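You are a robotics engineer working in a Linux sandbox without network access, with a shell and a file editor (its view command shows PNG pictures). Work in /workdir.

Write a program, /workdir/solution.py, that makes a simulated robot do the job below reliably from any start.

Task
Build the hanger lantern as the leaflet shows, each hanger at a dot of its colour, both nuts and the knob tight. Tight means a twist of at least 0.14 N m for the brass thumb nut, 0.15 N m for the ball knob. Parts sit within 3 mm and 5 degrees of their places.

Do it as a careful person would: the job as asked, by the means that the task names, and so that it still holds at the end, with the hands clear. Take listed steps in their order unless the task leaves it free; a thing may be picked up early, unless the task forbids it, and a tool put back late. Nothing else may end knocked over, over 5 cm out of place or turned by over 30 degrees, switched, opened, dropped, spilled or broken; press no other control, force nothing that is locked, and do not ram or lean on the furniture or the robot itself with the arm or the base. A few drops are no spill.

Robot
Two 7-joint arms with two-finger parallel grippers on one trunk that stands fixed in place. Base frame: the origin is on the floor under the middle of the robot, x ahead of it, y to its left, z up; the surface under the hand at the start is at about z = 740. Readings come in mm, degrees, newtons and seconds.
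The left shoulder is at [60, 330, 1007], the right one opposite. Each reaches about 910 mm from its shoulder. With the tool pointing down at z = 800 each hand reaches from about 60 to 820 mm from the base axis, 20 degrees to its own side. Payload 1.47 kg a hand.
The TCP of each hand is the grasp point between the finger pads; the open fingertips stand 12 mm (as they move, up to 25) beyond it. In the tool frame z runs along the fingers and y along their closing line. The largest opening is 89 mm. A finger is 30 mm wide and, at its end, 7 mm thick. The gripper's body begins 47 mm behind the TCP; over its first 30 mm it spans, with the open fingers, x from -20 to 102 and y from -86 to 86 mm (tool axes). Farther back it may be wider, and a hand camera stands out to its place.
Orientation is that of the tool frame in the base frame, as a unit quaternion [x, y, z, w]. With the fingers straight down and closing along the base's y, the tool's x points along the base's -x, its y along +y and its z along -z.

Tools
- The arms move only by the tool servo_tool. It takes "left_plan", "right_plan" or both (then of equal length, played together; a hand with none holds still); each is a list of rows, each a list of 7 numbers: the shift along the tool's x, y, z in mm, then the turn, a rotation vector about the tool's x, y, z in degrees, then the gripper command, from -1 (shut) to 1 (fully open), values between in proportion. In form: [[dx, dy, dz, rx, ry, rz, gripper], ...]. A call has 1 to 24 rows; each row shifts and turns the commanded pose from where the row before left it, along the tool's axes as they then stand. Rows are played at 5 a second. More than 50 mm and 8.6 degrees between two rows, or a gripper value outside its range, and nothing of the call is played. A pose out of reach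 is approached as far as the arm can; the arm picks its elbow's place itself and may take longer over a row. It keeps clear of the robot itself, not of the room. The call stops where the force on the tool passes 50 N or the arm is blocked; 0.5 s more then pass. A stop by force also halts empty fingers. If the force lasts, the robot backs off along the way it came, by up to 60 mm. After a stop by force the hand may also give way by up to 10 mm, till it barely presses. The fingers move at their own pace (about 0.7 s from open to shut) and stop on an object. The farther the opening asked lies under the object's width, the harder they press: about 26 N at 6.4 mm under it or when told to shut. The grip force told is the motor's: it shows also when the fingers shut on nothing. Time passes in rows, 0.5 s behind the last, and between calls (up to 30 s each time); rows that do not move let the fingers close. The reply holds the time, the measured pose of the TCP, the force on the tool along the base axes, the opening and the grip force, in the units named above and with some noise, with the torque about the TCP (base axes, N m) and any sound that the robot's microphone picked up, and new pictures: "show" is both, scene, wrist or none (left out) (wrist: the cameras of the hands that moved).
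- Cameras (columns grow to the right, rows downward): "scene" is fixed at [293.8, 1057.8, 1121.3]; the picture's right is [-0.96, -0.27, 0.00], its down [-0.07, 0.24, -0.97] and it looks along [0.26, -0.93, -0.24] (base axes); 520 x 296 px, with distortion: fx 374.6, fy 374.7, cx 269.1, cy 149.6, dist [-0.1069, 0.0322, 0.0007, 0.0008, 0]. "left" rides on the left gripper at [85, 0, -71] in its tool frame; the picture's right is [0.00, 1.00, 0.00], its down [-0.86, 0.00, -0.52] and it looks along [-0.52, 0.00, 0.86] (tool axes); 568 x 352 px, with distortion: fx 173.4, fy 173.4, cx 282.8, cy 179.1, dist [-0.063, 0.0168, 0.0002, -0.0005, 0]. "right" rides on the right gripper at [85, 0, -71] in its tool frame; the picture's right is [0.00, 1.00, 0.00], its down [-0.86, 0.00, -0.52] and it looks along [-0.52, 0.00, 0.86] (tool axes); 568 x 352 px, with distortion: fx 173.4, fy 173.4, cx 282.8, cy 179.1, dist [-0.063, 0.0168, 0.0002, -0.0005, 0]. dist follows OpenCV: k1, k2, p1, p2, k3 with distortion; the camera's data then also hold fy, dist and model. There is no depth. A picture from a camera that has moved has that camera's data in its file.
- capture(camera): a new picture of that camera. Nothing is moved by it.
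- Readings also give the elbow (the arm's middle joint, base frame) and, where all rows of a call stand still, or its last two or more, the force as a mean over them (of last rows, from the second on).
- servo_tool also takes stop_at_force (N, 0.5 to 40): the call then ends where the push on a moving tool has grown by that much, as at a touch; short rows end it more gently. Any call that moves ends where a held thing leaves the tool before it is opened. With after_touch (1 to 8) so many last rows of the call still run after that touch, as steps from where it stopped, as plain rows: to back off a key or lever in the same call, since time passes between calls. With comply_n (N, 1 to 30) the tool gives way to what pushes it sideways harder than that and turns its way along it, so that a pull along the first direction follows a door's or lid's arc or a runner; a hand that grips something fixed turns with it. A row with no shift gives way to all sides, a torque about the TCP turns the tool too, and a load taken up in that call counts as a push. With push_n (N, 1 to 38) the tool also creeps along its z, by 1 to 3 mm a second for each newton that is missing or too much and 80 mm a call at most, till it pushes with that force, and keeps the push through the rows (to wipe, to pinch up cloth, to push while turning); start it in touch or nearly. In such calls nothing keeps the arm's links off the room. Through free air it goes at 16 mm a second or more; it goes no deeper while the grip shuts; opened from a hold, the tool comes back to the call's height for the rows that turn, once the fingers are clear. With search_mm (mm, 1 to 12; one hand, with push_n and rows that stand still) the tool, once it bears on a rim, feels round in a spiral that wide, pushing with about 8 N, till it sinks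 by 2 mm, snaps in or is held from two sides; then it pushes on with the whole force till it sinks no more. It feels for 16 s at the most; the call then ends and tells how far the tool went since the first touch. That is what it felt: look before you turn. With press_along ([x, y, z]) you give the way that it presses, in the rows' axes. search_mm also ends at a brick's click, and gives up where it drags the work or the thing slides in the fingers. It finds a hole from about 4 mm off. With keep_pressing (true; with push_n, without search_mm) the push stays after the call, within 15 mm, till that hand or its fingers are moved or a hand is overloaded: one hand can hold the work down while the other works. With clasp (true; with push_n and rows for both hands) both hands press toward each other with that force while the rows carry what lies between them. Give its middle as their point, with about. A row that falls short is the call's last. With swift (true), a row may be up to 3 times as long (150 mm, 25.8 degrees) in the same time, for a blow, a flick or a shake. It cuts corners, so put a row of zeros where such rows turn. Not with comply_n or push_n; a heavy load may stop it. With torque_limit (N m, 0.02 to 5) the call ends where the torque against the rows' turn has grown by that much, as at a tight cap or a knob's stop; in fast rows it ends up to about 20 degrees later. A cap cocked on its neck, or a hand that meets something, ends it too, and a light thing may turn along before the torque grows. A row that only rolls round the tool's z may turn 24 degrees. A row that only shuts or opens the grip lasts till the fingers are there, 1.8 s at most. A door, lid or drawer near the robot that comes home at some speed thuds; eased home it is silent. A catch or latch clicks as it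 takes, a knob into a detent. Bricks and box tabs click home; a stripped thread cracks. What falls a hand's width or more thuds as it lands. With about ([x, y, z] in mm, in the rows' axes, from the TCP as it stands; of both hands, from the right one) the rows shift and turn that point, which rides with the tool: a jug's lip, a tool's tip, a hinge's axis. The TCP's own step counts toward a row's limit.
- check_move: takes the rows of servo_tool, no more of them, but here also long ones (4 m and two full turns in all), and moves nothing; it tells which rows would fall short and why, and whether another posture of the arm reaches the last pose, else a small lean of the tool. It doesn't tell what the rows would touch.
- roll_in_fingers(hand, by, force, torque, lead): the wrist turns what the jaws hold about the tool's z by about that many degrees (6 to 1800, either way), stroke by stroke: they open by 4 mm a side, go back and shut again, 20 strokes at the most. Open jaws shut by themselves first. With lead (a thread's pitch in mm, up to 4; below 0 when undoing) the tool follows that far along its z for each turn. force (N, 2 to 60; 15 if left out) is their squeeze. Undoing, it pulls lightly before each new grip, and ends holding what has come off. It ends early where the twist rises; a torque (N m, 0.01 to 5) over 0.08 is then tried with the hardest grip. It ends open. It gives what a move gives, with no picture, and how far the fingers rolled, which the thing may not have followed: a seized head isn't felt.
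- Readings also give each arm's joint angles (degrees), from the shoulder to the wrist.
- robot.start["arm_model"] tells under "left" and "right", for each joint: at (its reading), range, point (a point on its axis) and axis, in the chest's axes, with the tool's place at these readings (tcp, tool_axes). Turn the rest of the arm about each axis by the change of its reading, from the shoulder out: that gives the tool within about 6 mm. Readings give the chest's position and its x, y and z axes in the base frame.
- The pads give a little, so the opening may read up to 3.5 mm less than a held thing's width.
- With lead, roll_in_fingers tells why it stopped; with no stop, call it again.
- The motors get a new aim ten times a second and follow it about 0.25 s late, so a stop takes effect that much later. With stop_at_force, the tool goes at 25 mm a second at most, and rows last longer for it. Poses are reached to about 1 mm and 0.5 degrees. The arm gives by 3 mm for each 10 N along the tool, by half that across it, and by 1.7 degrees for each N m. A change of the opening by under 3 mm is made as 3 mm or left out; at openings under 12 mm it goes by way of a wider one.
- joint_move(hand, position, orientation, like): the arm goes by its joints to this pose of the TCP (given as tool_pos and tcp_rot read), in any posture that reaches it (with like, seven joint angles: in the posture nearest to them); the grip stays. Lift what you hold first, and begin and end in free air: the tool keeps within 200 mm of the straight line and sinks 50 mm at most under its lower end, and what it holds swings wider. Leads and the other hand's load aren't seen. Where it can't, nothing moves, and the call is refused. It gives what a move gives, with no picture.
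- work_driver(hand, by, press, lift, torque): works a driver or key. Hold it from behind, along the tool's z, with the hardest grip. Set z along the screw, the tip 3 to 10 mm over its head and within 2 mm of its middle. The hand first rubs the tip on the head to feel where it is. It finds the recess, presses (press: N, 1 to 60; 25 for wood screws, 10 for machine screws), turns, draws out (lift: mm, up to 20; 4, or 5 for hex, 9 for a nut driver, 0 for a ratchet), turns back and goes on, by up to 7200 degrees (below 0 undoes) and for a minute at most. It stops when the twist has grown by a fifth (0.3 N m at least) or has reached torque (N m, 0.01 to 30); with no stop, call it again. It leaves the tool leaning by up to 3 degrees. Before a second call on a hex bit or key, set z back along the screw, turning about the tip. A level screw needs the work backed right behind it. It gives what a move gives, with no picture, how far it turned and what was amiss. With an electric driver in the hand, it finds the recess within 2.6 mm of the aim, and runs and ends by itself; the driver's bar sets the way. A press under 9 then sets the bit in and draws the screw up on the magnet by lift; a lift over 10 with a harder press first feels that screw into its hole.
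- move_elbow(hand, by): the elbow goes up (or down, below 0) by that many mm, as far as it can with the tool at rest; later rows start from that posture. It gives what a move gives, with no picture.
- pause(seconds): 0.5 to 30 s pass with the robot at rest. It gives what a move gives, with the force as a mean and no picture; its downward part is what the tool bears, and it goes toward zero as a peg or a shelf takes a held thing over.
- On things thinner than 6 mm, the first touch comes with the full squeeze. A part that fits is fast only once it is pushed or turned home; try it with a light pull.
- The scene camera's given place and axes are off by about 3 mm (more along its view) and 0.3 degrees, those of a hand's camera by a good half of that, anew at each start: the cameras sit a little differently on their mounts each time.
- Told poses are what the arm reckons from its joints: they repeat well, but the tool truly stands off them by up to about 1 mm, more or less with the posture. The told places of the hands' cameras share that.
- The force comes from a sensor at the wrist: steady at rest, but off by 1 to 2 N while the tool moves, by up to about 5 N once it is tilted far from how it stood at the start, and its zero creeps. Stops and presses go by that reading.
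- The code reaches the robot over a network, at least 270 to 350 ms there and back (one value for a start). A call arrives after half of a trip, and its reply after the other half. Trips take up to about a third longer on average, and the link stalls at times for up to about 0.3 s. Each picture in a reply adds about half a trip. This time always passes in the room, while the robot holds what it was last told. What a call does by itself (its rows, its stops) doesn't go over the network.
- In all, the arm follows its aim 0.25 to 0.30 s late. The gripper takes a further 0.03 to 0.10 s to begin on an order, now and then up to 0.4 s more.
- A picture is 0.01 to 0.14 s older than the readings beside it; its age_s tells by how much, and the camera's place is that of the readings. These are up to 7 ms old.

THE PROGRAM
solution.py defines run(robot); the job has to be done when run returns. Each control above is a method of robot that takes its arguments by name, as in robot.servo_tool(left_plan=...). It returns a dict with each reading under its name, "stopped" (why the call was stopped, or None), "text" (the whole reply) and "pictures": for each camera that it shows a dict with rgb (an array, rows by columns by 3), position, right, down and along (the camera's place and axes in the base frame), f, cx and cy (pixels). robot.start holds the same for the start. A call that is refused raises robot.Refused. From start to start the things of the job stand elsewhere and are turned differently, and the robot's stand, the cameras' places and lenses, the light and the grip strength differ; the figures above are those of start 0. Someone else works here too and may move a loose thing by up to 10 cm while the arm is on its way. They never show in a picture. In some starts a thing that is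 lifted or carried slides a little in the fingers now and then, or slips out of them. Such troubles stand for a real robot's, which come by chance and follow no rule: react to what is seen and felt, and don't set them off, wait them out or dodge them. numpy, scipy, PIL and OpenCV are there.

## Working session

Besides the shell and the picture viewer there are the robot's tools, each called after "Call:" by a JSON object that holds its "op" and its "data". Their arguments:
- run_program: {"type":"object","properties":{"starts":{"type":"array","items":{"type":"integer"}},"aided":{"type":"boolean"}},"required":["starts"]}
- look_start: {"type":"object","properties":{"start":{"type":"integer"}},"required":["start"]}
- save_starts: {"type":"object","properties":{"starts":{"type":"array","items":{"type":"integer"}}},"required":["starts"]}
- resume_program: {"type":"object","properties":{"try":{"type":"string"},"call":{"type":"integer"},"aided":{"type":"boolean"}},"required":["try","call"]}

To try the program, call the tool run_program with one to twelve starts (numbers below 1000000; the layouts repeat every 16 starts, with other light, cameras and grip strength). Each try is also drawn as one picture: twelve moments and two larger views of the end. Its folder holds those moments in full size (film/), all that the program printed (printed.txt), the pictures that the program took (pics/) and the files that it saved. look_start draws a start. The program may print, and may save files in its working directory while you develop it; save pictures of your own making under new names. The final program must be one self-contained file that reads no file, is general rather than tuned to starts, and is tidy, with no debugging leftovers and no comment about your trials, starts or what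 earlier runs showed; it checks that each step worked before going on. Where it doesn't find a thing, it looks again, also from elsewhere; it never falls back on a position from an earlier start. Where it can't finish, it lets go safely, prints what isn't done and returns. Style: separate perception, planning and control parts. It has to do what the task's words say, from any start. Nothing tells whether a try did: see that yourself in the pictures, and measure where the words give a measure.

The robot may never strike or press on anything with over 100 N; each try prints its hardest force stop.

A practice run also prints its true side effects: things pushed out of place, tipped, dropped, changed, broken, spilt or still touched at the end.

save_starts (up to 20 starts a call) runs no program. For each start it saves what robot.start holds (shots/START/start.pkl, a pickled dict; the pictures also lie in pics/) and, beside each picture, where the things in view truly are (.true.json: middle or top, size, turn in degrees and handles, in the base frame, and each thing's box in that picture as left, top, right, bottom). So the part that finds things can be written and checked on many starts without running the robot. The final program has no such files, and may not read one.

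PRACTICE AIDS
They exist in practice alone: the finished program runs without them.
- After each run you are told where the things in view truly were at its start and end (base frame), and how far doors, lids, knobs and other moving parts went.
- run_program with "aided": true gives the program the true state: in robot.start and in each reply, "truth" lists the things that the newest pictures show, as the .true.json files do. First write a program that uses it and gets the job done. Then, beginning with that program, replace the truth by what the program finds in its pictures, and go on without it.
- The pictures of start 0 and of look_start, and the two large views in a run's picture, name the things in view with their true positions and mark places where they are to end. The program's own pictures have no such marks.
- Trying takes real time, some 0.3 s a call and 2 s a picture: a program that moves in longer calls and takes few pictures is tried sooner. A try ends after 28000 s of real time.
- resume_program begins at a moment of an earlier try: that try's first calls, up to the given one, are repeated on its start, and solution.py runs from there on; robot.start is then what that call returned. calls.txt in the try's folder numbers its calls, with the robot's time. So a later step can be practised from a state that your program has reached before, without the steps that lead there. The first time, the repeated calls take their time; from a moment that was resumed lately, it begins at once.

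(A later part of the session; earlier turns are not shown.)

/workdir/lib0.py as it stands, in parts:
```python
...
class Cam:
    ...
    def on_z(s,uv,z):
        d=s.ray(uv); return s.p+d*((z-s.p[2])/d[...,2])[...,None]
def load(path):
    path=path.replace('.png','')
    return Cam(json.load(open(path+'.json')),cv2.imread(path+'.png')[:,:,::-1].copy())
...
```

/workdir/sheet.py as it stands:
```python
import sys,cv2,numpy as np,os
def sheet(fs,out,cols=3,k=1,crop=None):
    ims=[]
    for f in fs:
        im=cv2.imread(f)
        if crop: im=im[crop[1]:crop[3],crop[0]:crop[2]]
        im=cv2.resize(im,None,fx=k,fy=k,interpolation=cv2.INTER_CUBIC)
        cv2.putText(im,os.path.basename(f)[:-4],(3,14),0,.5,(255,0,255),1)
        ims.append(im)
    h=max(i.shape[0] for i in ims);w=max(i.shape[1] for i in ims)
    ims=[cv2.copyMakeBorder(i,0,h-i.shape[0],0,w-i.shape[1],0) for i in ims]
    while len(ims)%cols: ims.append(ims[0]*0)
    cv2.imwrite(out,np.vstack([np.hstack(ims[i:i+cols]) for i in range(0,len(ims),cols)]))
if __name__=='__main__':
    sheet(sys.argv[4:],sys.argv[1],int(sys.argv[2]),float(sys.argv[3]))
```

```bash
cd /workdir; cat solution.py; ls runs runs/007_start0 shots/0 shots/0/pics; cat shots/0/pics/*left*.true.json | head -100
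```

```text
import sys; sys.path.insert(0,'/workdir')
from mot0 import *
B=np.array([567.3,4.3,0])
def run(robot):
    L=Arm(robot,'left');Rr=Arm(robot,'right')
    Rr.go([330,-330,1120],ori())
    L.go([480,200,1100],ori())
    jm(L,[450,200,1080],lean(-20,0))
    # candle
    az=-70;C=np.array([425,74,822.])
    L.go(C-60*fw(az)+100*Z,lean(az,60));L.go(C-60*fw(az)+10*Z);L.go(C-10*fw(az),step=15);L.still(1,show='wrist')
    L.still(4,g=-1)
    L.go(L.cp+45*Z,step=15);tell(L.still(1,show='both'),'candle')
    L.go(B+[-90,0,870],lean(0,60),step=20);L.go(B+[-10,0,860],step=15);tell(L.still(2,show='both'),'candle')
    touch(L,-30*Z);tell(L.still(2,show='both'),'candle')
    L.still(3,g=gv(51));L.go(L.cp-70*fw(0),step=15);tell(L.still(2,show='both'),'candle')
    # sleeve
    S=np.array([667,210,865.]);az=-10
    L.go([470,150,930],lean(az,75),g=1);L.go(S-70*fw(az));L.go(S-17.5*fw(az),step=15);L.still(1,show='wrist')
    L.still(4,g=-1)
    L.go(L.cp+60*Z,step=15);tell(L.still(1,show='both'),'sleeve')
    L.go([490,150,1000],lean(0,75),step=25);L.go(B+[-90,0,1000],step=25);L.go(B+[-17.5,0,1000],step=15);tell(L.still(2,show='both'),'sleeve')
    touch(L,-125*Z,step=5);tell(L.still(2,show='both'),'sleeve')
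    L.still(3,g=gv(62));L.go(L.cp-70*fw(0),step=15);tell(L.still(2,show='both'),'sleeve')
runs:
002_start1
003_start0
004_start0
005_start0
006_start0
007_start0

runs/007_start0:
calls.txt
film
film.png
pics
printed.txt
solution.py

shots/0:
pics
start.pkl

shots/0/pics:
000_left.json
000_left.png
000_left.true.json
000_right.json
000_right.png
000_right.true.json
000_scene.json
000_scene.png
000_scene.true.json
{"time_s": 0.0, "things": [{"name": "battery candle", "centre": [425.0, 74.0, 799.0], "size": [45.0, 45.0, 100.0], "yaw": -23.0, "tilt": 0, "foot_top_z": [749.0, 849.0], "box": [258, 96, 287, 133]}, {"name": "frosted sleeve", "centre": [667.0, 210.0, 816.0], "size": [58.0, 58.0, 135.0], "yaw": -90.0, "tilt": 0, "foot_top_z": [749.0, 884.0], "box": [316, 195, 349, 253]}, {"name": "wooden bead", "centre": [405.0, 138.0, 757.0], "size": [21.0, 21.0, 16.0], "yaw": 82.0, "tilt": 0, "foot_top_z": [749.0, 765.0], "box": [302, 92, 314, 105]}, {"name": "wooden bead", "centre": [381.0, 244.0, 757.0], "size": [21.0, 21.0, 16.0], "yaw": -171.0, "tilt": 0, "foot_top_z": [749.0, 765.0], "box": [359, 79, 372, 92]}, {"name": "slotted disc", "centre": [434.0, 399.0, 790.0], "size": [152.0, 152.0, 66.0], "yaw": -18.0, "tilt": 0, "foot_top_z": [757.0, 823.0], "box": [395, 73, 478, 152]}, {"name": "yellow hanger", "centre": [453.0, -220.0, 877.0], "size": [92.0, 10.0, 250.0], "yaw": 0.0, "tilt": 1, "foot_top_z": [751.0, 1003.0], "box": [-19, 99, 126, 173]}, {"name": "teal hanger", "centre": [453.0, -275.0, 877.0], "size": [92.0, 10.0, 250.0], "yaw": 0.0, "tilt": 1, "foot_top_z": [751.0, 1003.0], "box": [-19, 99, 96, 173]}, {"name": "yellow hanger", "centre": [453.0, -330.0, 877.0], "size": [92.0, 10.0, 250.0], "yaw": 0.0, "tilt": 1, "foot_top_z": [751.0, 1003.0], "box": [-19, 99, 68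, 173]}, {"name": "teal hanger", "centre": [453.0, -385.0, 877.0], "size": [92.0, 10.0, 250.0], "yaw": 0.0, "tilt": 1, "foot_top_z": [751.0, 1003.0], "box": [-19, 99, 37, 173]}, {"name": "yellow hanger", "centre": [593.0, -220.0, 877.0], "size": [92.0, 10.0, 250.0], "yaw": 0.0, "tilt": 1, "foot_top_z": [751.0, 1003.0], "box": [10, 168, 153, 271]}, {"name": "teal hanger", "centre": [593.0, -275.0, 877.0], "size": [92.0, 10.0, 250.0], "yaw": 0.0, "tilt": 1, "foot_top_z": [751.0, 1003.0], "box": [-21, 168, 131, 269]}, {"name": "yellow hanger", "centre": [593.0, -330.0, 877.0], "size": [92.0, 10.0, 250.0], "yaw": 0.0, "tilt": 1, "foot_top_z": [751.0, 1003.0], "box": [-19, 168, 109, 249]}, {"name": "teal hanger", "centre": [593.0, -385.0, 877.0], "size": [92.0, 10.0, 250.0], "yaw": 0.0, "tilt": 1, "foot_top_z": [751.0, 1003.0], "box": [-18, 169, 86, 239]}, {"name": "tin lid", "centre": [642.0, 353.0, 766.0], "size": [167.0, 167.0, 34.0], "yaw": -90.0, "tilt": 0, "foot_top_z": [749.0, 783.0], "box": [349, 168, 415, 222]}, {"name": "brass thumb nut", "centre": [506.0, 222.0, 755.0], "size": [20.0, 20.0, 12.0], "yaw": 137.0, "tilt": 0, "foot_top_z": [749.0, 761.0], "box": [338, 143, 348, 153]}, {"name": "brass thumb nut", "centre": [464.0, 144.0, 755.0], "size": [20.0, 20.0, 12.0], "yaw": -61.0, "tilt": 0, "foot_top_z": [749.0, 761.0], "box": [304, 124, 314, 134]}]}
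```

View /workdir/start0/pics/000_scene.png

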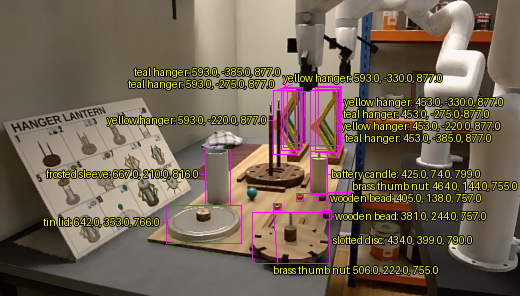

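View /workdir/runs/007_start0/film.png

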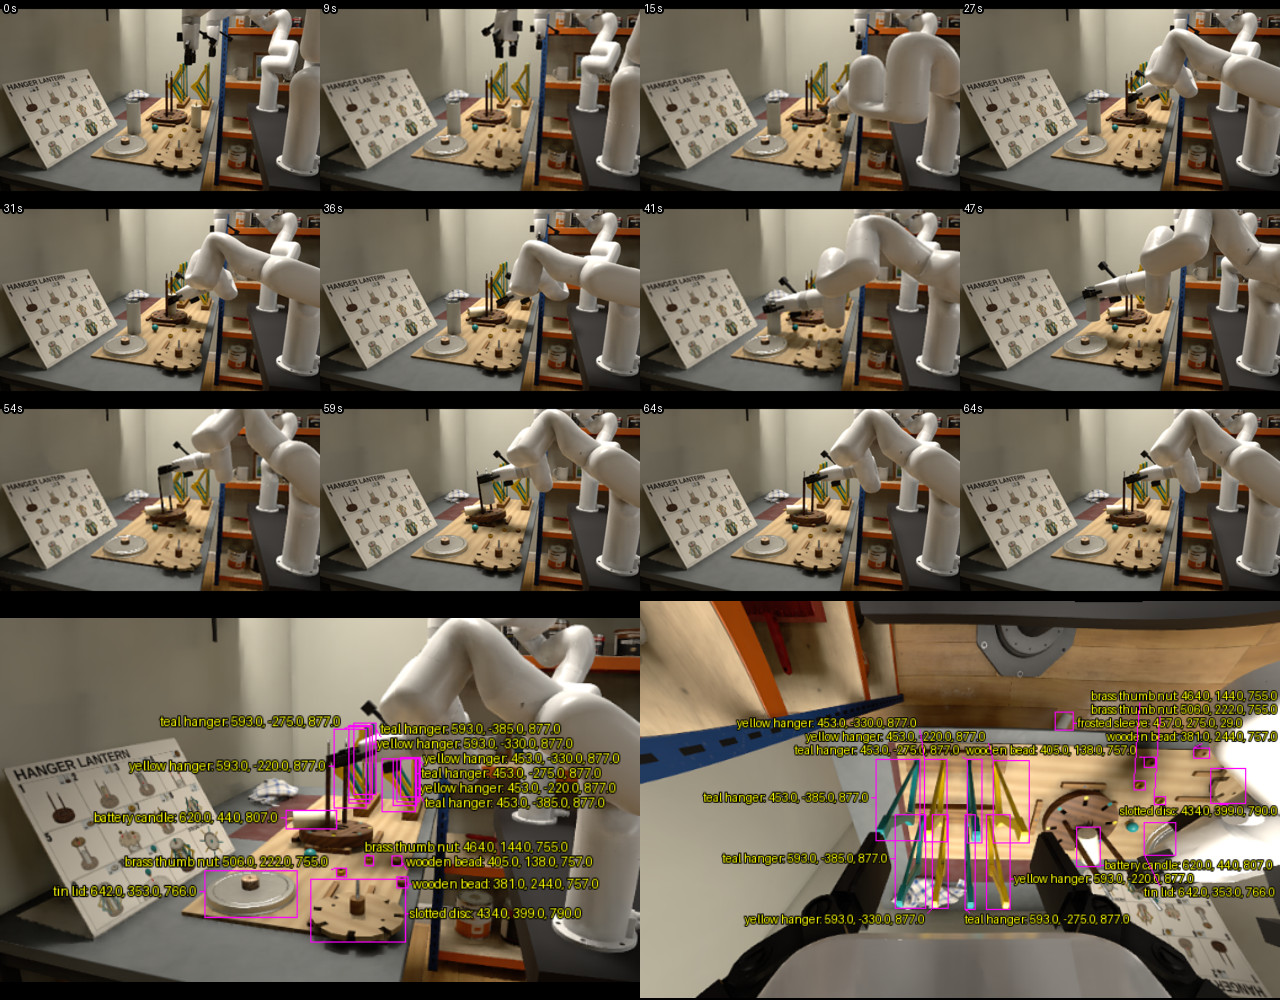

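```bash
cd /workdir; python sheet.py v/s.png 2 1.5 shots/0/pics/000_left.png shots/0/pics/000_right.png shots/6/pics/000_left.png shots/6/pics/000_right.png shots/4/pics/000_left.png shots/4/pics/000_right.png; python - <<'E'
import pickle
s=pickle.load(open('shots/0/start.pkl','rb'))
print(s.keys()); print(s['arm_model']); print(s['text'][:1500])
import numpy as np
for i in range(16):
    s=pickle.load(open(f'shots/{i}/start.pkl','rb'))
    print(i,s['left_tool_pos'],s['right_tool_pos'],np.round(s['left_joint angles']),np.round(s['right_joint angles']),s['chest position'])
E
```

```text
dict_keys(['stopped', 'text', 't', 'left_tool_pos', 'left_tcp_rot', 'left_force', 'left_torque', 'left_finger_gap', 'left_finger_force', 'left_joint angles', 'left_elbow', 'right_tool_pos', 'right_tcp_rot', 'right_force', 'right_torque', 'right_finger_gap', 'right_finger_force', 'right_joint angles', 'right_elbow', 'chest position', 'chest axes', 'pictures', 'arm_model'])
{'left': {'at': [29.21, -3.37, 2.2, 107.96, 0.26, 75.47, -148.49], 'range': [[-175.0, 175.0], [-116.0, 118.0], [-175.0, 175.0], [-3.0, 181.0], [-175.0, 175.0], [-95.0, 178.0], [-175.0, 175.0]], 'point': [[60.0, 330.0, 0.0], [60.0, 330.0, 0.0], [45.0, 338.4, 292.5], [89.7, 311.1, 295.6], [389.2, 128.2, 284.3], [389.2, 128.2, 284.3], [453.9, 88.5, 187.2]], 'axis': [[0.0, 0.0, -1.0], [0.488, 0.8728, 0.0], [0.0513, -0.0287, -0.9983], [0.5212, 0.8534, 0.0023], [-0.8262, 0.5039, 0.2519], [0.5202, 0.8541, -0.0022], [0.0021, 0.0013, 1.0]], 'slides': [False, False, False, False, False, False, False], 'tcp': [453.6, 88.3, 37.4], 'tool_axes': [[-1.0, -0.0029, 0.0021], [-0.0029, 1.0, -0.0013], [-0.0021, -0.0013, -1.0]]}, 'right': {'at': [63.84, -37.41, -36.95, 127.21, -21.52, 84.54, -144.91], 'range': [[-175.0, 175.0], [-116.0, 118.0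], [-175.0, 175.0], [-3.0, 181.0], [-175.0, 175.0], [-95.0, 178.0], [-175.0, 175.0]], 'point': [[60.0, -330.0, 0.0], [60.0, -330.0, 0.0], [-18.5, -489.8, 232.7], [24.5, -473.8, 258.2], [325.4, -297.1, 297.9], [325.4, -297.1, 297.9], [387.7, -253.3, 201.1]], 'axis': [[0.0, 0.0, 1.0], [-0.8976, 0.4408, 0.0], [-0.2678, -0.5454, 0.7943], [-0.5069, 0.7808, 0.3652], [0.8146, 0.5725, -0.0935], [-0.575, 0.8181, 0.0], [0.0012, 0.0009, -1.0]], 'slides': [False, False, False, False, False, False, False], 'tcp': [387.9, -253.2, 51.3], 'tool_axes': [[-1.0, -0.0003, -0.0012], [-0.0003, 1.0, 0.0009], [0.0012, 0.0009, -1.0]]}}
t: 0.0
left_tool_pos: [453.5, 88.4, 1044.4]
left_tcp_rot: [-0.002, 1.0, -0.001, -0.001]
left_force: [0.0, 0.0, 0.0]
left_torque: [0.0, 0.0, 0.0]
left_finger_gap: 88.7
left_finger_force: 0.1
left_joint angles: [29.2, -3.4, 2.2, 108.0, 0.3, 75.5, -148.5]
left_elbow: [89.9, 311.1, 1302.8]
right_tool_pos: [388.1, -252.8, 1058.3]
right_tcp_rot: [0.0, 1.0, 0.001, 0.001]
right_force: [0.0, 0.0, 0.0]
right_torque: [0.0, 0.0, 0.0]
right_finger_gap: 88.7
right_finger_force: 0.1
right_joint angles: [63.8, -37.4, -36.9, 127.2, -21.5, 84.5, -144.9]
right_elbow: [24.9, -474.0, 1265.1]
chest position: [-0.1, -0.1, 1007.0]
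chest axes: [[1.0, 0.0004, 0.0], [-0.0004, 1.0, 0.0], [0.0, 0.0, 1.0]]
0 [453.5, 88.4, 1044.4] [388.1, -252.8, 1058.3] [  29.   -3.    2.  108.    0.   76. -148.] [  64.  -37.  -37.  127.  -22.   84. -145.] [-0.1, -0.1, 1007.0]
1 [379.2, 97.3, 1088.5] [384.4, -258.0, 1094.4] [  39.  -16.   -3.  114.   -1.   82. -143.] [  70.  -40.  -38.  121.  -24.   92. -142.] [-0.2, -0.0, 1007.1]
2 [408.5, 218.7, 1061.3] [405.0, -224.3, 1079.4] [  37.  -23.  -16.  123.   -6.   79. -156.] [  56.  -27.  -30.  120.  -13.   84. -150.] [-0.1, 0.0, 1006.9]
3 [364.6, 142.5, 1143.1] [338.1, -197.9, 1132.1] [  42.  -22.   -8.  109.   -3.   92. -145.] [  64.  -36.  -25.  118.  -14.   95. -138.] [0.1, 0.0, 1006.9]
4 [394.4, 242.7, 1116.1] [362.2, -148.8, 1130.4] [  50.  -29.  -26.  116.  -12.   90. -153.] [  64.  -26.  -24.  112.  -10.   92. -138.] [0.2, 0.1, 1006.8]
5 [432.0, 165.2, 1044.5] [423.5, -186.1, 1040.8] [  60.  -17.  -32.  119.   -9.   76. -148.] [  81.  -28.  -48.  121.  -21.   79. -139.] [-0.1, -0.0, 1006.7]
6 [318.1, 38.0, 1148.3] [380.3, -264.0, 1077.1] [  43.  -15.    5.  103.    1.   92. -133.] [  74.  -45.  -41.  125.  -27.   92. -139.] [-0.0, 0.0, 1007.0]
7 [336.3, 200.6, 1141.1] [376.9, -106.1, 1126.1] [  63.  -36.  -24.  116.  -14.   97. -138.] [  47.  -17.  -10.  108.   -3.   89. -142.] [0.1, -0.0, 1007.0]
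8 [355.1, 165.5, 1143.4] [364.6, -142.9, 1111.7] [  67.  -29.  -26.  112.  -12.   95. -137.] [  60.  -25.  -22.  115.   -9.   88. -139.] [-0.3, 0.0, 1006.9]
9 [364.6, 142.3, 1106.0] [410.4, -213.4, 1045.1] [  60.  -25.  -22.  116.   -9.   87. -139.] [  63.  -28.  -36.  125.  -16.   79. -146.] [-0.0, -0.2, 1007.2]
10 [387.5, 57.1, 1056.1] [364.2, -286.0, 1129.0] [  36.  -10.    4.  113.    1.   77. -141.] [  76.  -48.  -38.  117.  -28.  102. -138.] [-0.0, -0.0, 1007.1]
11 [425.1, 182.8, 1048.4] [449.3, -112.0, 1044.4] [  71.  -23.  -41.  120.  -15.   78. -144.] [  34.   -7.   -4.  111.   -1.   75. -150.] [-0.1, 0.1, 1006.9]
12 [371.4, 124.2, 1136.1] [369.8, -129.8, 1130.1] [  57.  -20.  -18.  108.   -6.   91. -140.] [  60.  -22.  -21.  110.   -8.   90. -140.] [0.1, 0.1, 1007.0]
13 [353.5, 168.4, 1146.1] [380.8, -92.7, 1086.8] [  60.  -28.  -22.  112.  -10.   95. -140.] [  45.  -16.   -7.  113.   -2.   82. -142.] [-0.0, 0.1, 1007.1]
14 [401.5, 230.1, 1105.7] [371.2, -124.1, 1143.9] [  85.  -40.  -46.  115.  -27.   95. -135.] [  58.  -20.  -19.  106.   -6.   92. -140.] [0.1, -0.0, 1007.2]
15 [386.0, 62.8, 1141.2] [475.3, -367.4, 1040.9] [  40.   -9.   -0.   98.    0.   91. -141.] [-60. -19.  48. 117.  14.  76. 162.] [0.0, -0.0, 1007.0]
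```

View /workdir/v/s.png

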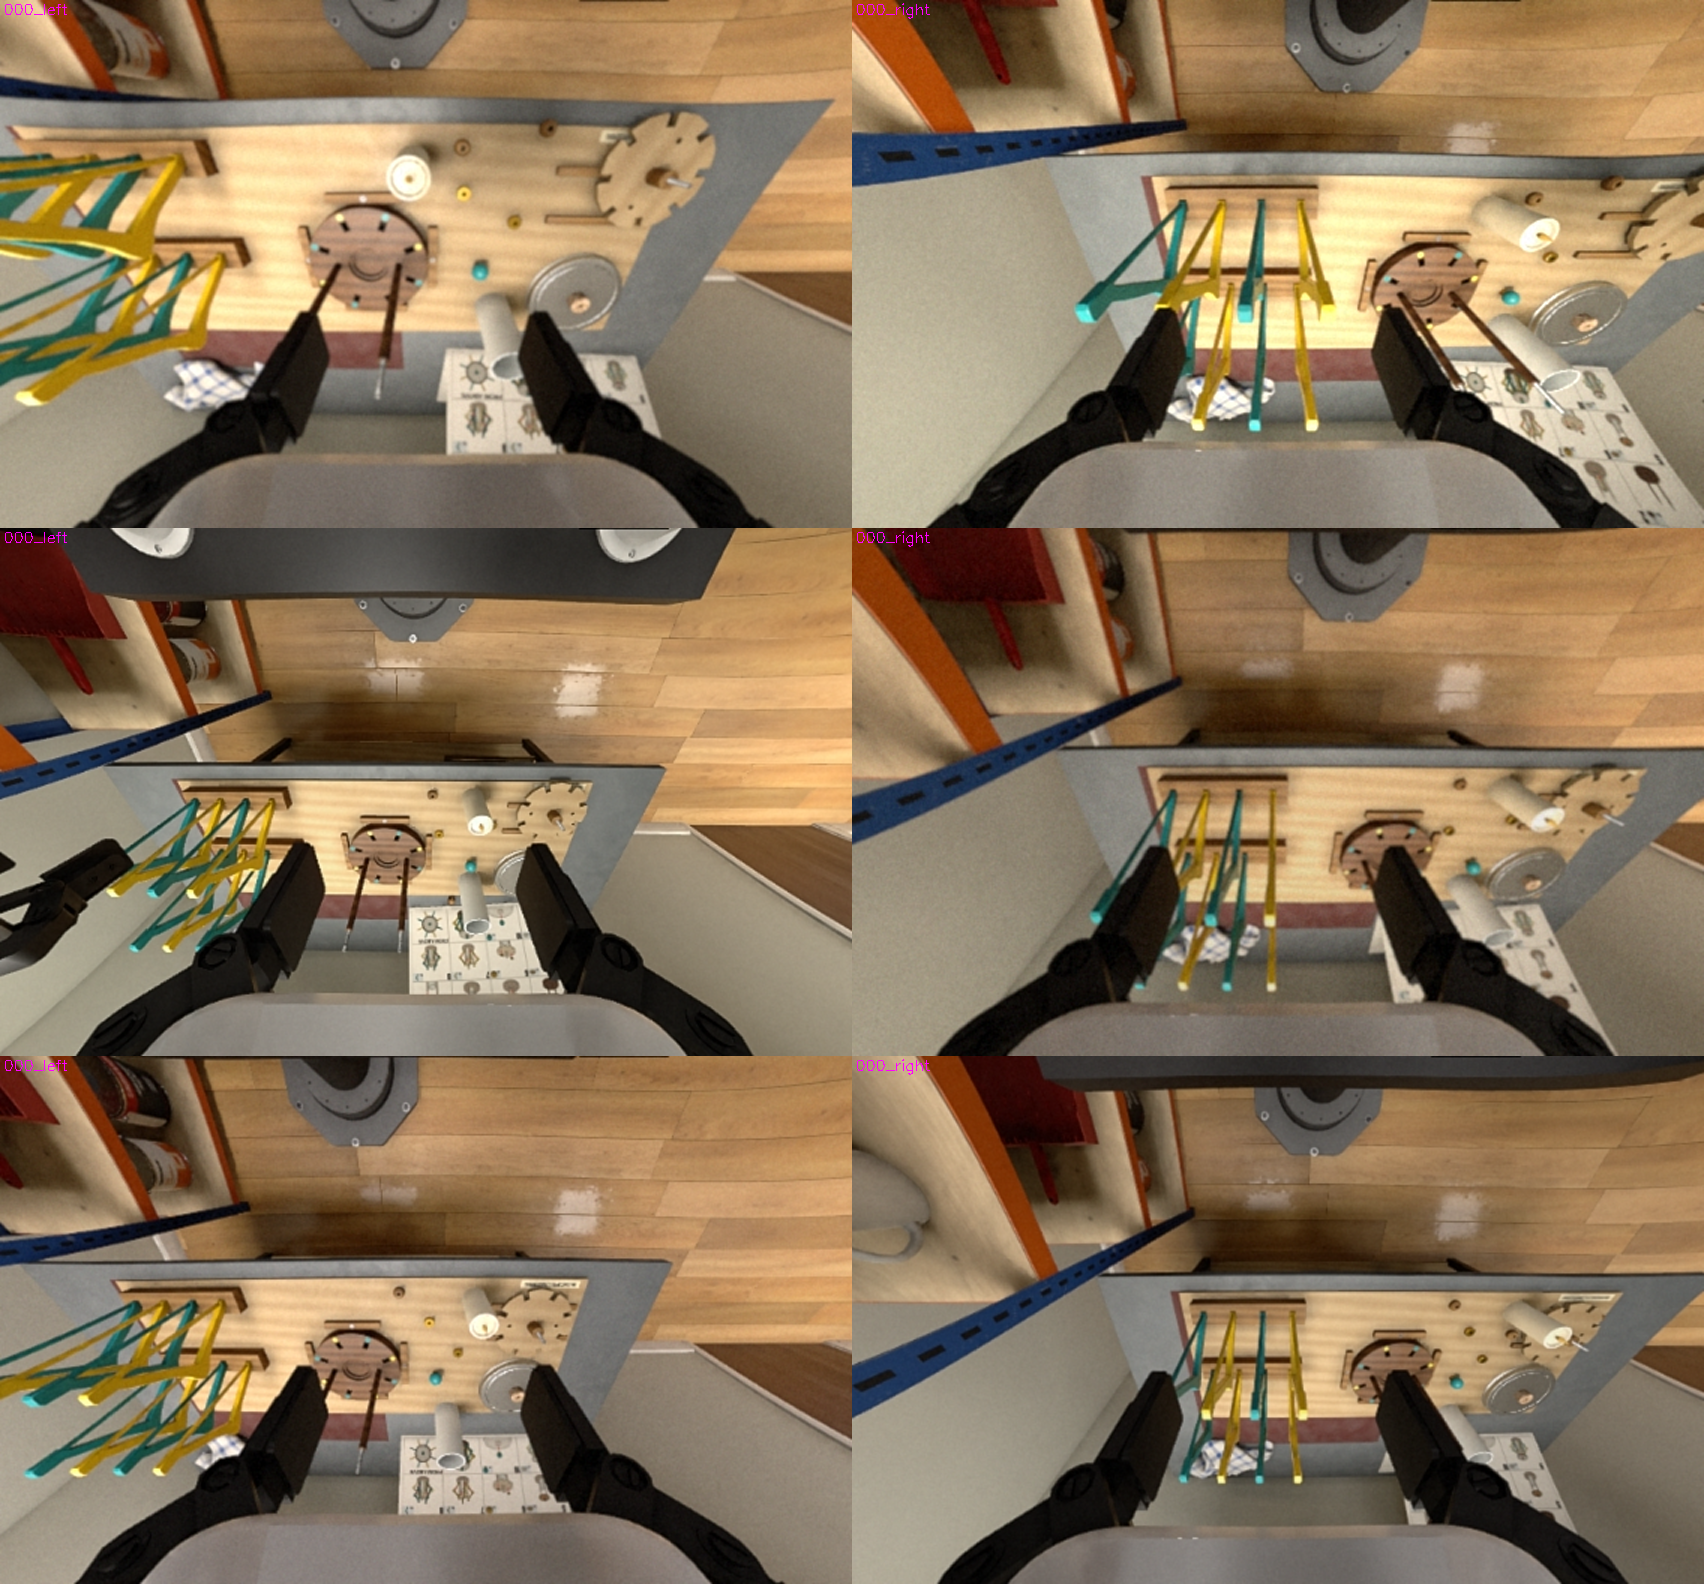

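```bash
cd /workdir; cut -c1-330 runs/007_start0/printed.txt | head -60; python - <<'E'
from lib0 import *
for s,c,uv in [(0,'right',(222,84)),(6,'right',((1178-852)/1.5,(683-528)/1.5)),(6,'left',(268/1.5,(695-528)/1.5)),(4,'left',(247/1.5,(1208-1056)/1.5)),(4,'right',((1190-852)/1.5,(1213-1056)/1.5))]:
    C=load(f'shots/{s}/pics/000_{c}.png'); print(s,c,C.on_z(np.array(uv),0).round())
E
```

```text
r go p [ 354.5 -293.8 1097.1] err [0. 0. 0.] [0. 0. 0.] F [0.1 0.1 0.3] T [-0.  0.  0.] gap 88.7 q [55, -44, -30, 126, -21, 93, -149] t 3.3 stopped in row 3 (right hand): the arm was blocked; the commanded pose is now the measured one the right forearm leant on something, up to 97 N hardest press of base, trunk or arm so far: 97
l go p [ 480.2  200.4 1100.3] err [0.2 0.4 0.3] [-0.2  0.1  0.1] F [ 0.1 -0.2 -0.3] T [0. 0. 0.] gap 88.7 q [23, -7, -5, 103, 0, 84, -162] t 4.8  hardest press of base, trunk or arm so far: 97 N stops so far: 1
ik [ 18.6 -13.1  -0.2 112.1  -0.   80.9  -1.6] 0.0
l jm p [ 450.4  199.7 1079.8] err [ 0.4 -0.3 -0.2] [ 0.  0. -0.] F [ 0.  -0.1  0.1] T [0. 0. 0.] gap 88.7 q [19, -13, -1, 112, 0, 81, -2] t 9.0  hardest press of base, trunk or arm so far: 97 N stops so far: 1
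l go p [404.2 130.1 921.9] err [-0.3 -0.3 -0.1] [ 0.1  0.1 -0.2] F [-0.4 -1.6  0.1] T [ 0.1 -0.1  0.1] gap 88.7 q [80, -50, -65, 164, 50, 6, -109] t 12.0  hardest press of base, trunk or arm so far: 97 N stops so far: 1
l go p [404.3 130.2 831.1] err [-0.2 -0.2 -0.9] [-0.   0.1 -0.2] F [-0.5 -1.5  0.5] T [ 0.2 -0.   0.1] gap 88.7 q [98, -67, -93, 163, 44, -11, -125] t 13.5  hardest press of base, trunk or arm so far: 97 N stops so far: 1
l go p [421.7  83.2 821.7] err [ 0.1 -0.2 -0.3] [ 0.   0.  -0.1] F [-0.4 -1.2  0.5] T [ 0.1 -0.   0.1] gap 88.7 q [113, -76, -96, 158, 44, -24, -126] t 15.2  hardest press of base, trunk or arm so far: 97 N stops so far: 1
l still p [421.7  83.3 821.9] err [ 0.1 -0.1 -0.1] [ 0.2  0.1 -0.1] F [-0.9 -1.4  0.2] T [ 0.1 -0.1  0.2] gap 88.7 q [113, -76, -96, 158, 44, -24, -126] t 16.2  hardest press of base, trunk or arm so far: 97 N stops so far: 1
l still p [421.7  83.2 821.9] err [ 0.1 -0.2 -0.1] [ 0.2  0.1 -0.1] F [-0.5 -1.2  0. ] T [ 0.1 -0.1  0.1] gap 44.4 q [113, -76, -96, 158, 44, -24, -126] t 18.4  hardest press of base, trunk or arm so far: 97 N stops so far: 1
l go p [421.4  83.4 866.8] err [-0.2  0.  -0.2] [ 0.2  0.1 -0. ] F [-0.5 -1.9 -1. ] T [ 0.1 -0.1  0.1] gap 44.4 q [109, -67, -86, 159, 50, -18, -120] t 19.9  hardest press of base, trunk or arm so far: 97 N stops so far: 1
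l still p [421.2  83.  866.8] err [-0.4 -0.4 -0.2] [ 0.2  0.1 -0.1] F [-0.6 -1.5 -0.9] T [ 0.1 -0.1  0.1] gap 44.4 q [109, -67, -86, 159, 50, -18, -120] t 21.0  hardest press of base, trunk or arm so far: 97 N stops so far: 1
    truth battery candle [424.0, 74.0, 844.0] -24.0 0 [794.0, 894.0]
l go p [468.6  17.9 869.6] err [-8.7 13.6 -0.4] [ -0.1   0.2 -11.7] F [-1.  -1.3 -0.7] T [ 0.1 -0.1  0.2] gap 44.4 q [175, -68, -106, 134, 43, -95, -56] t 23.7  left hand out of reach, approached as far as the arm can: row 8 (row 8: joint 1, 6 at its end (1 is at the shoulder); short by 6.0 mm and 4.0 degrees) hardest press of b
l go p [546.7   1.6 860.1] err [-10.6  -2.7   0.1] [ -0.2   0.2 -11.9] F [-0.9 -1.4 -1.1] T [ 0.1 -0.1  0.2] gap 44.4 q [175, -70, -108, 120, 40, -84, -64] t 25.8  hardest press of base, trunk or arm so far: 97 N stops so far: 1
l still p [546.8   1.8 859.6] err [-10.5  -2.5  -0.4] [ -0.1   0.2 -12. ] F [-1.  -1.4 -1.4] T [ 0.1 -0.1  0.2] gap 44.4 q [175, -70, -108, 120, 40, -84, -64] t 27.1  hardest press of base, trunk or arm so far: 97 N stops so far: 1
    truth battery candle [556.0, 0.0, 837.0] 34.0 0 [787.0, 887.0]
l touch p [547.1   1.8 849.6] err [0. 0. 0.] [0. 0. 0.] F [-1.  -1.6 -0.1] T [ 0.1 -0.1  0.2] gap 44.4 q [175, -72, -109, 120, 38, -85, -64] t 29.7 stopped in row 8 (left hand): the force on the tool changed by as much as was asked; the commanded pose now lies on the row's line, as far along as the tool got hardest press of base
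l still p [547.    1.7 849.6] err [-0.1 -0.1  0. ] [0. 0. 0.] F [-1.  -1.7 -0.2] T [ 0.1 -0.1  0.2] gap 44.4 q [175, -72, -109, 120, 38, -85, -64] t 30.9  hardest press of base, trunk or arm so far: 97 N stops so far: 1
    truth battery candle [556.0, 0.0, 827.0] 34.0 0 [777.0, 877.0]
l still p [547.1   1.8 849.6] err [0. 0. 0.] [0. 0. 0.] F [-1.  -1.3 -0.2] T [ 0.1 -0.1  0.2] gap 50.8 q [175, -72, -109, 120, 38, -85, -64] t 32.9  hardest press of base, trunk or arm so far: 97 N stops so far: 1
l go p [497.2   2.7 849.7] err [20.1  0.9  0.1] [ 0.1 -0.  -0.1] F [-0.7 -1.5 -0.5] T [ 0.1 -0.1  0.2] gap 50.8 q [175, -78, -105, 126, 36, -95, -64] t 34.6  left hand out of reach, approached as far as the arm can: row 4 (row 4: joint 1, 6 at its end (1 is at the shoulder); short by 6.0 mm and 0.0 degrees) hardest press of base
l still p [497.2   2.8 849.8] err [20.1  1.   0.2] [ 0.1 -0.   0.1] F [-1.  -1.5 -0.4] T [ 0.1 -0.2  0.2] gap 50.8 q [175, -78, -105, 126, 36, -95, -64] t 35.8  hardest press of base, trunk or arm so far: 97 N stops so far: 1
    truth battery candle [609.0, 46.0, 799.0] -54.0 90 [773.0, 825.0]
l go p [489.5 151.  929.8] err [19.5  1.  -0.2] [-0.1  0.2 -0.4] F [-1.1 -1.8 -0.2] T [ 0.1 -0.1  0.3] gap 88.7 q [152, -52, -111, 156, 25, -94, -43] t 37.8  hardest press of base, trunk or arm so far: 97 N stops so far: 1
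l go p [618.9 223.3 864.8] err [20.8  1.1 -0.2] [-0.2  0.  -0.3] F [-1.  -1.7 -0.3] T [ 0.1 -0.1  0.3] gap 88.7 q [144, -60, -127, 139, 2, -75, -45] t 39.5  hardest press of base, trunk or arm so far: 97 N stops so far: 1
l go p [670.3 213.1 865.1] err [20.5  0.1  0.1] [-0.2  0.1 -0.3] F [-1.4 -1.6 -0.4] T [ 0.1 -0.1  0.2] gap 88.7 q [148, -62, -127, 128, 4, -68, -47] t 41.1  hardest press of base, trunk or arm so far: 97 N stops so far: 1
l still p [670.  213.3 865.1] err [20.2  0.3  0.1] [-0.2  0.2 -0.3] F [-1.1 -1.9 -0.1] T [ 0.1 -0.1  0.3] gap 88.7 q [147, -62, -127, 128, 4, -68, -47] t 42.2  hardest press of base, trunk or arm so far: 97 N stops so far: 1
l still p [670.  213.2 865.3] err [20.2  0.2  0.3] [-0.2  0.2 -0.3] F [-1.3 -1.5  0. ] T [ 0.1 -0.1  0.2] gap 57.1 q [147, -62, -127, 128, 4, -68, -47] t 44.4  hardest press of base, trunk or arm so far: 97 N stops so far: 1
l go p [670.  213.3 925.1] err [20.2  0.3  0.1] [-0.2  0.2 -0.3] F [-1.  -1.8 -0.7] T [ 0.1 -0.1  0.3] gap 57.1 q [144, -52, -121, 132, 11, -64, -46] t 46.0  hardest press of base, trunk or arm so far: 97 N stops so far: 1
l still p [670.2 213.3 924.8] err [20.4  0.3 -0.2] [-0.2  0.2 -0.3] F [-0.8 -2.  -0.5] T [ 0.1 -0.1  0.3] gap 57.1 q [144, -52, -121, 132, 11, -64, -46] t 47.1  hardest press of base, trunk or arm so far: 97 N stops so far: 1
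    truth frosted sleeve [669.0, 213.0, 876.0] -90.0 0 [809.0, 944.0]
l go p [ 509.2  151.1 1000.5] err [19.2  1.1  0.5] [ 0.1  0.1 -0.1] F [-0.7 -1.7 -0.1] T [ 0.1 -0.1  0.2] gap 57.1 q [153, -34, -101, 149, 49, -85, -40] t 49.8  hardest press of base, trunk or arm so far: 97 N stops so far: 1
l go p [ 502.6   54.9 1000.5] err [25.3 50.6  0.5] [ 0.1  0.3 -0.5] F [-1.5 -1.8 -0.1] T [ 0.1 -0.1  0.2] gap 57.1 q [175, -46, -107, 132, 53, -95, -48] t 51.7  left hand out of reach, approached as far as the arm can: row 5 (row 5: joint 1, 6 at its end (1 is at the shoulder); short by 26.0 mm and 0.0 degrees) hardest press of 
l go p [ 574.4   55.  1001.2] err [24.6 50.7  1.2] [ 0.1  0.4 -0.5] F [-3.  -1.4 -0.3] T [ 0.1 -0.1  0.3] gap 57.1 q [175, -47, -112, 121, 48, -86, -54] t 53.6  hardest press of base, trunk or arm so far: 97 N stops so far: 1
l still p [ 574.1   54.8 1001.2] err [24.3 50.5  1.2] [ 0.1  0.4 -0.5] F [-2.8 -1.5 -0.5] T [ 0.1 -0.1  0.2] gap 57.1 q [175, -47, -112, 121, 48, -86, -54] t 54.8  hardest press of base, trunk or arm so far: 97 N stops so far: 1
    truth frosted sleeve [567.0, 55.0, 953.0] -81.0 8 [881.0, 1025.0]
l touch p [573.8  53.9 960.8] err [0. 0. 0.] [0. 0. 0.] F [-3.2 -1.9 -0.3] T [ 0.1 -0.   0.2] gap 57.1 q [175, -56, -113, 121, 41, -91, -54] t 57.9 stopped in row 10 (left hand): the force on the tool changed by as much as was asked; the commanded pose now lies on the row's line, as far along as the tool got hardest press of bas
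l still p [573.9  54.  961. ] err [0.1 0.1 0.2] [-0.1  0.  -0.1] F [-3.6 -1.9 -1.1] T [ 0.1 -0.1  0.2] gap 57.1 q [175, -56, -113, 121, 42, -91, -54] t 59.2  hardest press of base, trunk or arm so far: 97 N stops so far: 1
    truth frosted sleeve [566.0, 55.0, 913.0] -81.0 8 [841.0, 985.0]
l still p [574.2  54.7 961.1] err [0.4 0.8 0.3] [-0.1  0.  -0.1] F [-2.2 -1.5 -0.5] T [ 0.1 -0.2  0.2] gap 62.1 q [175, -56, -113, 121, 41, -91, -54] t 61.1  hardest press of base, trunk or arm so far: 97 N stops so far: 1
l go p [540.6  56.4 962.3] err [36.8  2.5  1.5] [-0.1  0.  -0.1] F [-0.9 -1.7 -0.3] T [ 0.1 -0.1  0.2] gap 62.1 q [175, -56, -111, 126, 43, -95, -51] t 62.6  left hand out of reach, approached as far as the arm can: row 3 (row 3: joint 1, 6 at its end (1 is at the shoulder); short by 8.0 mm and 0.0 degrees) hardest press of base
l still p [540.7  56.3 962. ] err [36.9  2.4  1.2] [-0.1  0.  -0.1] F [-0.8 -1.7 -0.2] T [ 0.1 -0.1  0.2] gap 62.1 q [175, -56, -111, 126, 43, -95, -51] t 63.9  heard: thud, thud, thud hardest press of base, trunk or arm so far: 97 N stops so far: 1
    truth frosted sleeve [457.0, 275.0, 29.0] -108.0 90 [-11.0, 69.0]
0 right [ 342. -605.    0.]
6 right [ 440. -670.    0.]
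6 left [ 432. -668.    0.]
4 left [ 441. -521.    0.]
4 right [ 437. -522.    0.]
```

```bash
cd /workdir
python - <<'E'
import pickle
s=pickle.load(open('shots/0/start.pkl','rb'))
print({k:(v if k!='rgb' else v.shape) for k,v in s['pictures']['left'].items()})
print(s['left_tcp_rot'],s['left_torque'],s['left_joint angles'])
E
ls runs/006_start0/pics/*.png | wc -l; ls runs/004_start0/pics/*.png | wc -l; ls v; cat runs/006_start0/solution.py
```

```text
{'position': array([ 368.7,   88.1, 1115.1]), 'right': array([-0.0037,  1.    , -0.0019]), 'down': array([0.856 , 0.0041, 0.5169]), 'along': array([ 5.169e-01,  3.000e-04, -8.560e-01]), 'f': 173.4, 'cx': 282.8, 'cy': 179.1, 'fy': 173.4, 'dist': array([-0.063 ,  0.0168,  0.0002, -0.0005,  0.    ]), 'model': 'radial', 'age_s': 0.041, 'rgb': (352, 568, 3)}
[-0.002, 1.0, -0.001, -0.001] [0.0, 0.0, 0.0] [29.2, -3.4, 2.2, 108.0, 0.3, 75.5, -148.5]
26
28
a.png
all_left.png
all_right.png
all_scene.png
b.png
c.png
d.png
e.png
leaf.png
s.png
s0_left.png
s0_right.png
s0_scene.png
import sys; sys.path.insert(0,'/workdir')
from mot0 import *
def run(robot):
    L=Arm(robot,'left');Rr=Arm(robot,'right')
    def v(A,p,R):
        A.go(p,R);A.still(2,show='wrist')
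    L.go([480,200,1100],ori())
    jm(L,[500,150,1100],lean(-20,0))
    v(L,[540,4,1040],lean(-30,10))
    v(L,[567,50,1025],lean(-20,20))
    v(L,[520,20,1030],lean(-20,45))
    v(L,[500,100,1020],lean(-60,60))
    v(L,[500,120,930],lean(-60,60))
    v(L,[530,110,850],lean(-70,55))
    L.go([530,160,900],lean(-50,40))
    v(L,[560,175,810],lean(0,30))
    v(L,[575,175,800],lean(0,0,120))
    v(L,[506,222,795],lean(0,0,120))
    v(L,[490,222,790],lean(0,30))
    v(L,[381,244,795],lean(0,0))
    v(L,[381,244,795],lean(-20,20))
    L.go([400,280,880],lean(0,0))
    v(L,[434,399,865],lean(0,0))
    v(L,[434,399,865],lean(0,0,100))
    v(L,[434,399,865],lean(0,0,260))
    v(L,[434,399,860],lean(0,30))
    v(L,[642,353,820],lean(0,0))
    v(L,[642,353,820],lean(0,30))
    v(L,[642,353,820],lean(0,0,250))
    L.go([640,330,930],lean(0,20))
    v(L,[667,210,920],lean(0,10))
    v(L,[667,210,920],lean(0,45))
    L.go([500,200,950],lean(-20,20))
    v(L,[425,74,900],lean(-30,0))
    v(L,[425,74,900],lean(-30,30))
    L.go([500,350,1100],lean(0,0))
```

```bash
cd /workdir; cat runs/004_start0/solution.py | head -50; python sheet.py v/s.png 4 0.8 $(ls runs/004_start0/pics/*.png | grep -v scene | head -28)
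```

```text
import sys; sys.path.insert(0,'/workdir')
from mot0 import *
def run(robot):
    L=Arm(robot,'left');Rr=Arm(robot,'right')
    def v(A,p,R):
        A.go(p,R);A.still(2,show='wrist')
    # base
    v(L,[560,0,1030],ori())
    v(L,[640,0,1030],ori())
    v(L,[700,0,1030],ori(0,-31))
    v(L,[600,0,1030],ori(90))
    v(L,[570,70,1030],ori(90))
    L.go([480,0,1030],ori())
    v(L,[480,0,930],ori(0))
    v(L,[500,0,850],ori(0))
    v(L,[540,0,985],ori(0,20))
    L.go([480,0,1030],ori())
    L.go([480,200,1000],ori())
    v(L,[510,222,810],ori(0))
    v(L,[560,175,800],ori(0,15))
    v(L,[430,138,880],ori(0))
    L.go([470,390,900],ori())
    v(L,[470,399,870],ori(0))
    v(L,[520,399,870],ori(0))
    v(L,[410,399,850],ori(0,20))
    v(L,[680,353,850],ori(0))
    v(L,[600,353,810],ori(0,25))
    L.go([640,330,930],ori())
    v(L,[667,210,930],ori(0))
    v(L,[740,210,930],ori(0))
    L.go([500,350,1100],ori())
    # hangers
    v(Rr,[440,-275,1040],ori())
    v(Rr,[520,-275,1040],ori())
    v(Rr,[580,-275,1040],ori())
    Rr.go([450,-130,1060],ori(0))
    v(Rr,[450,-130,1040],ori(-45,0))
    v(Rr,[450,-150,1020],ori(-90,30))
    v(Rr,[440,-150,930],ori(-90,30))
    v(Rr,[440,-160,850],ori(-90,20))
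    Rr.go([450,-130,1060],ori(-90,0))
```

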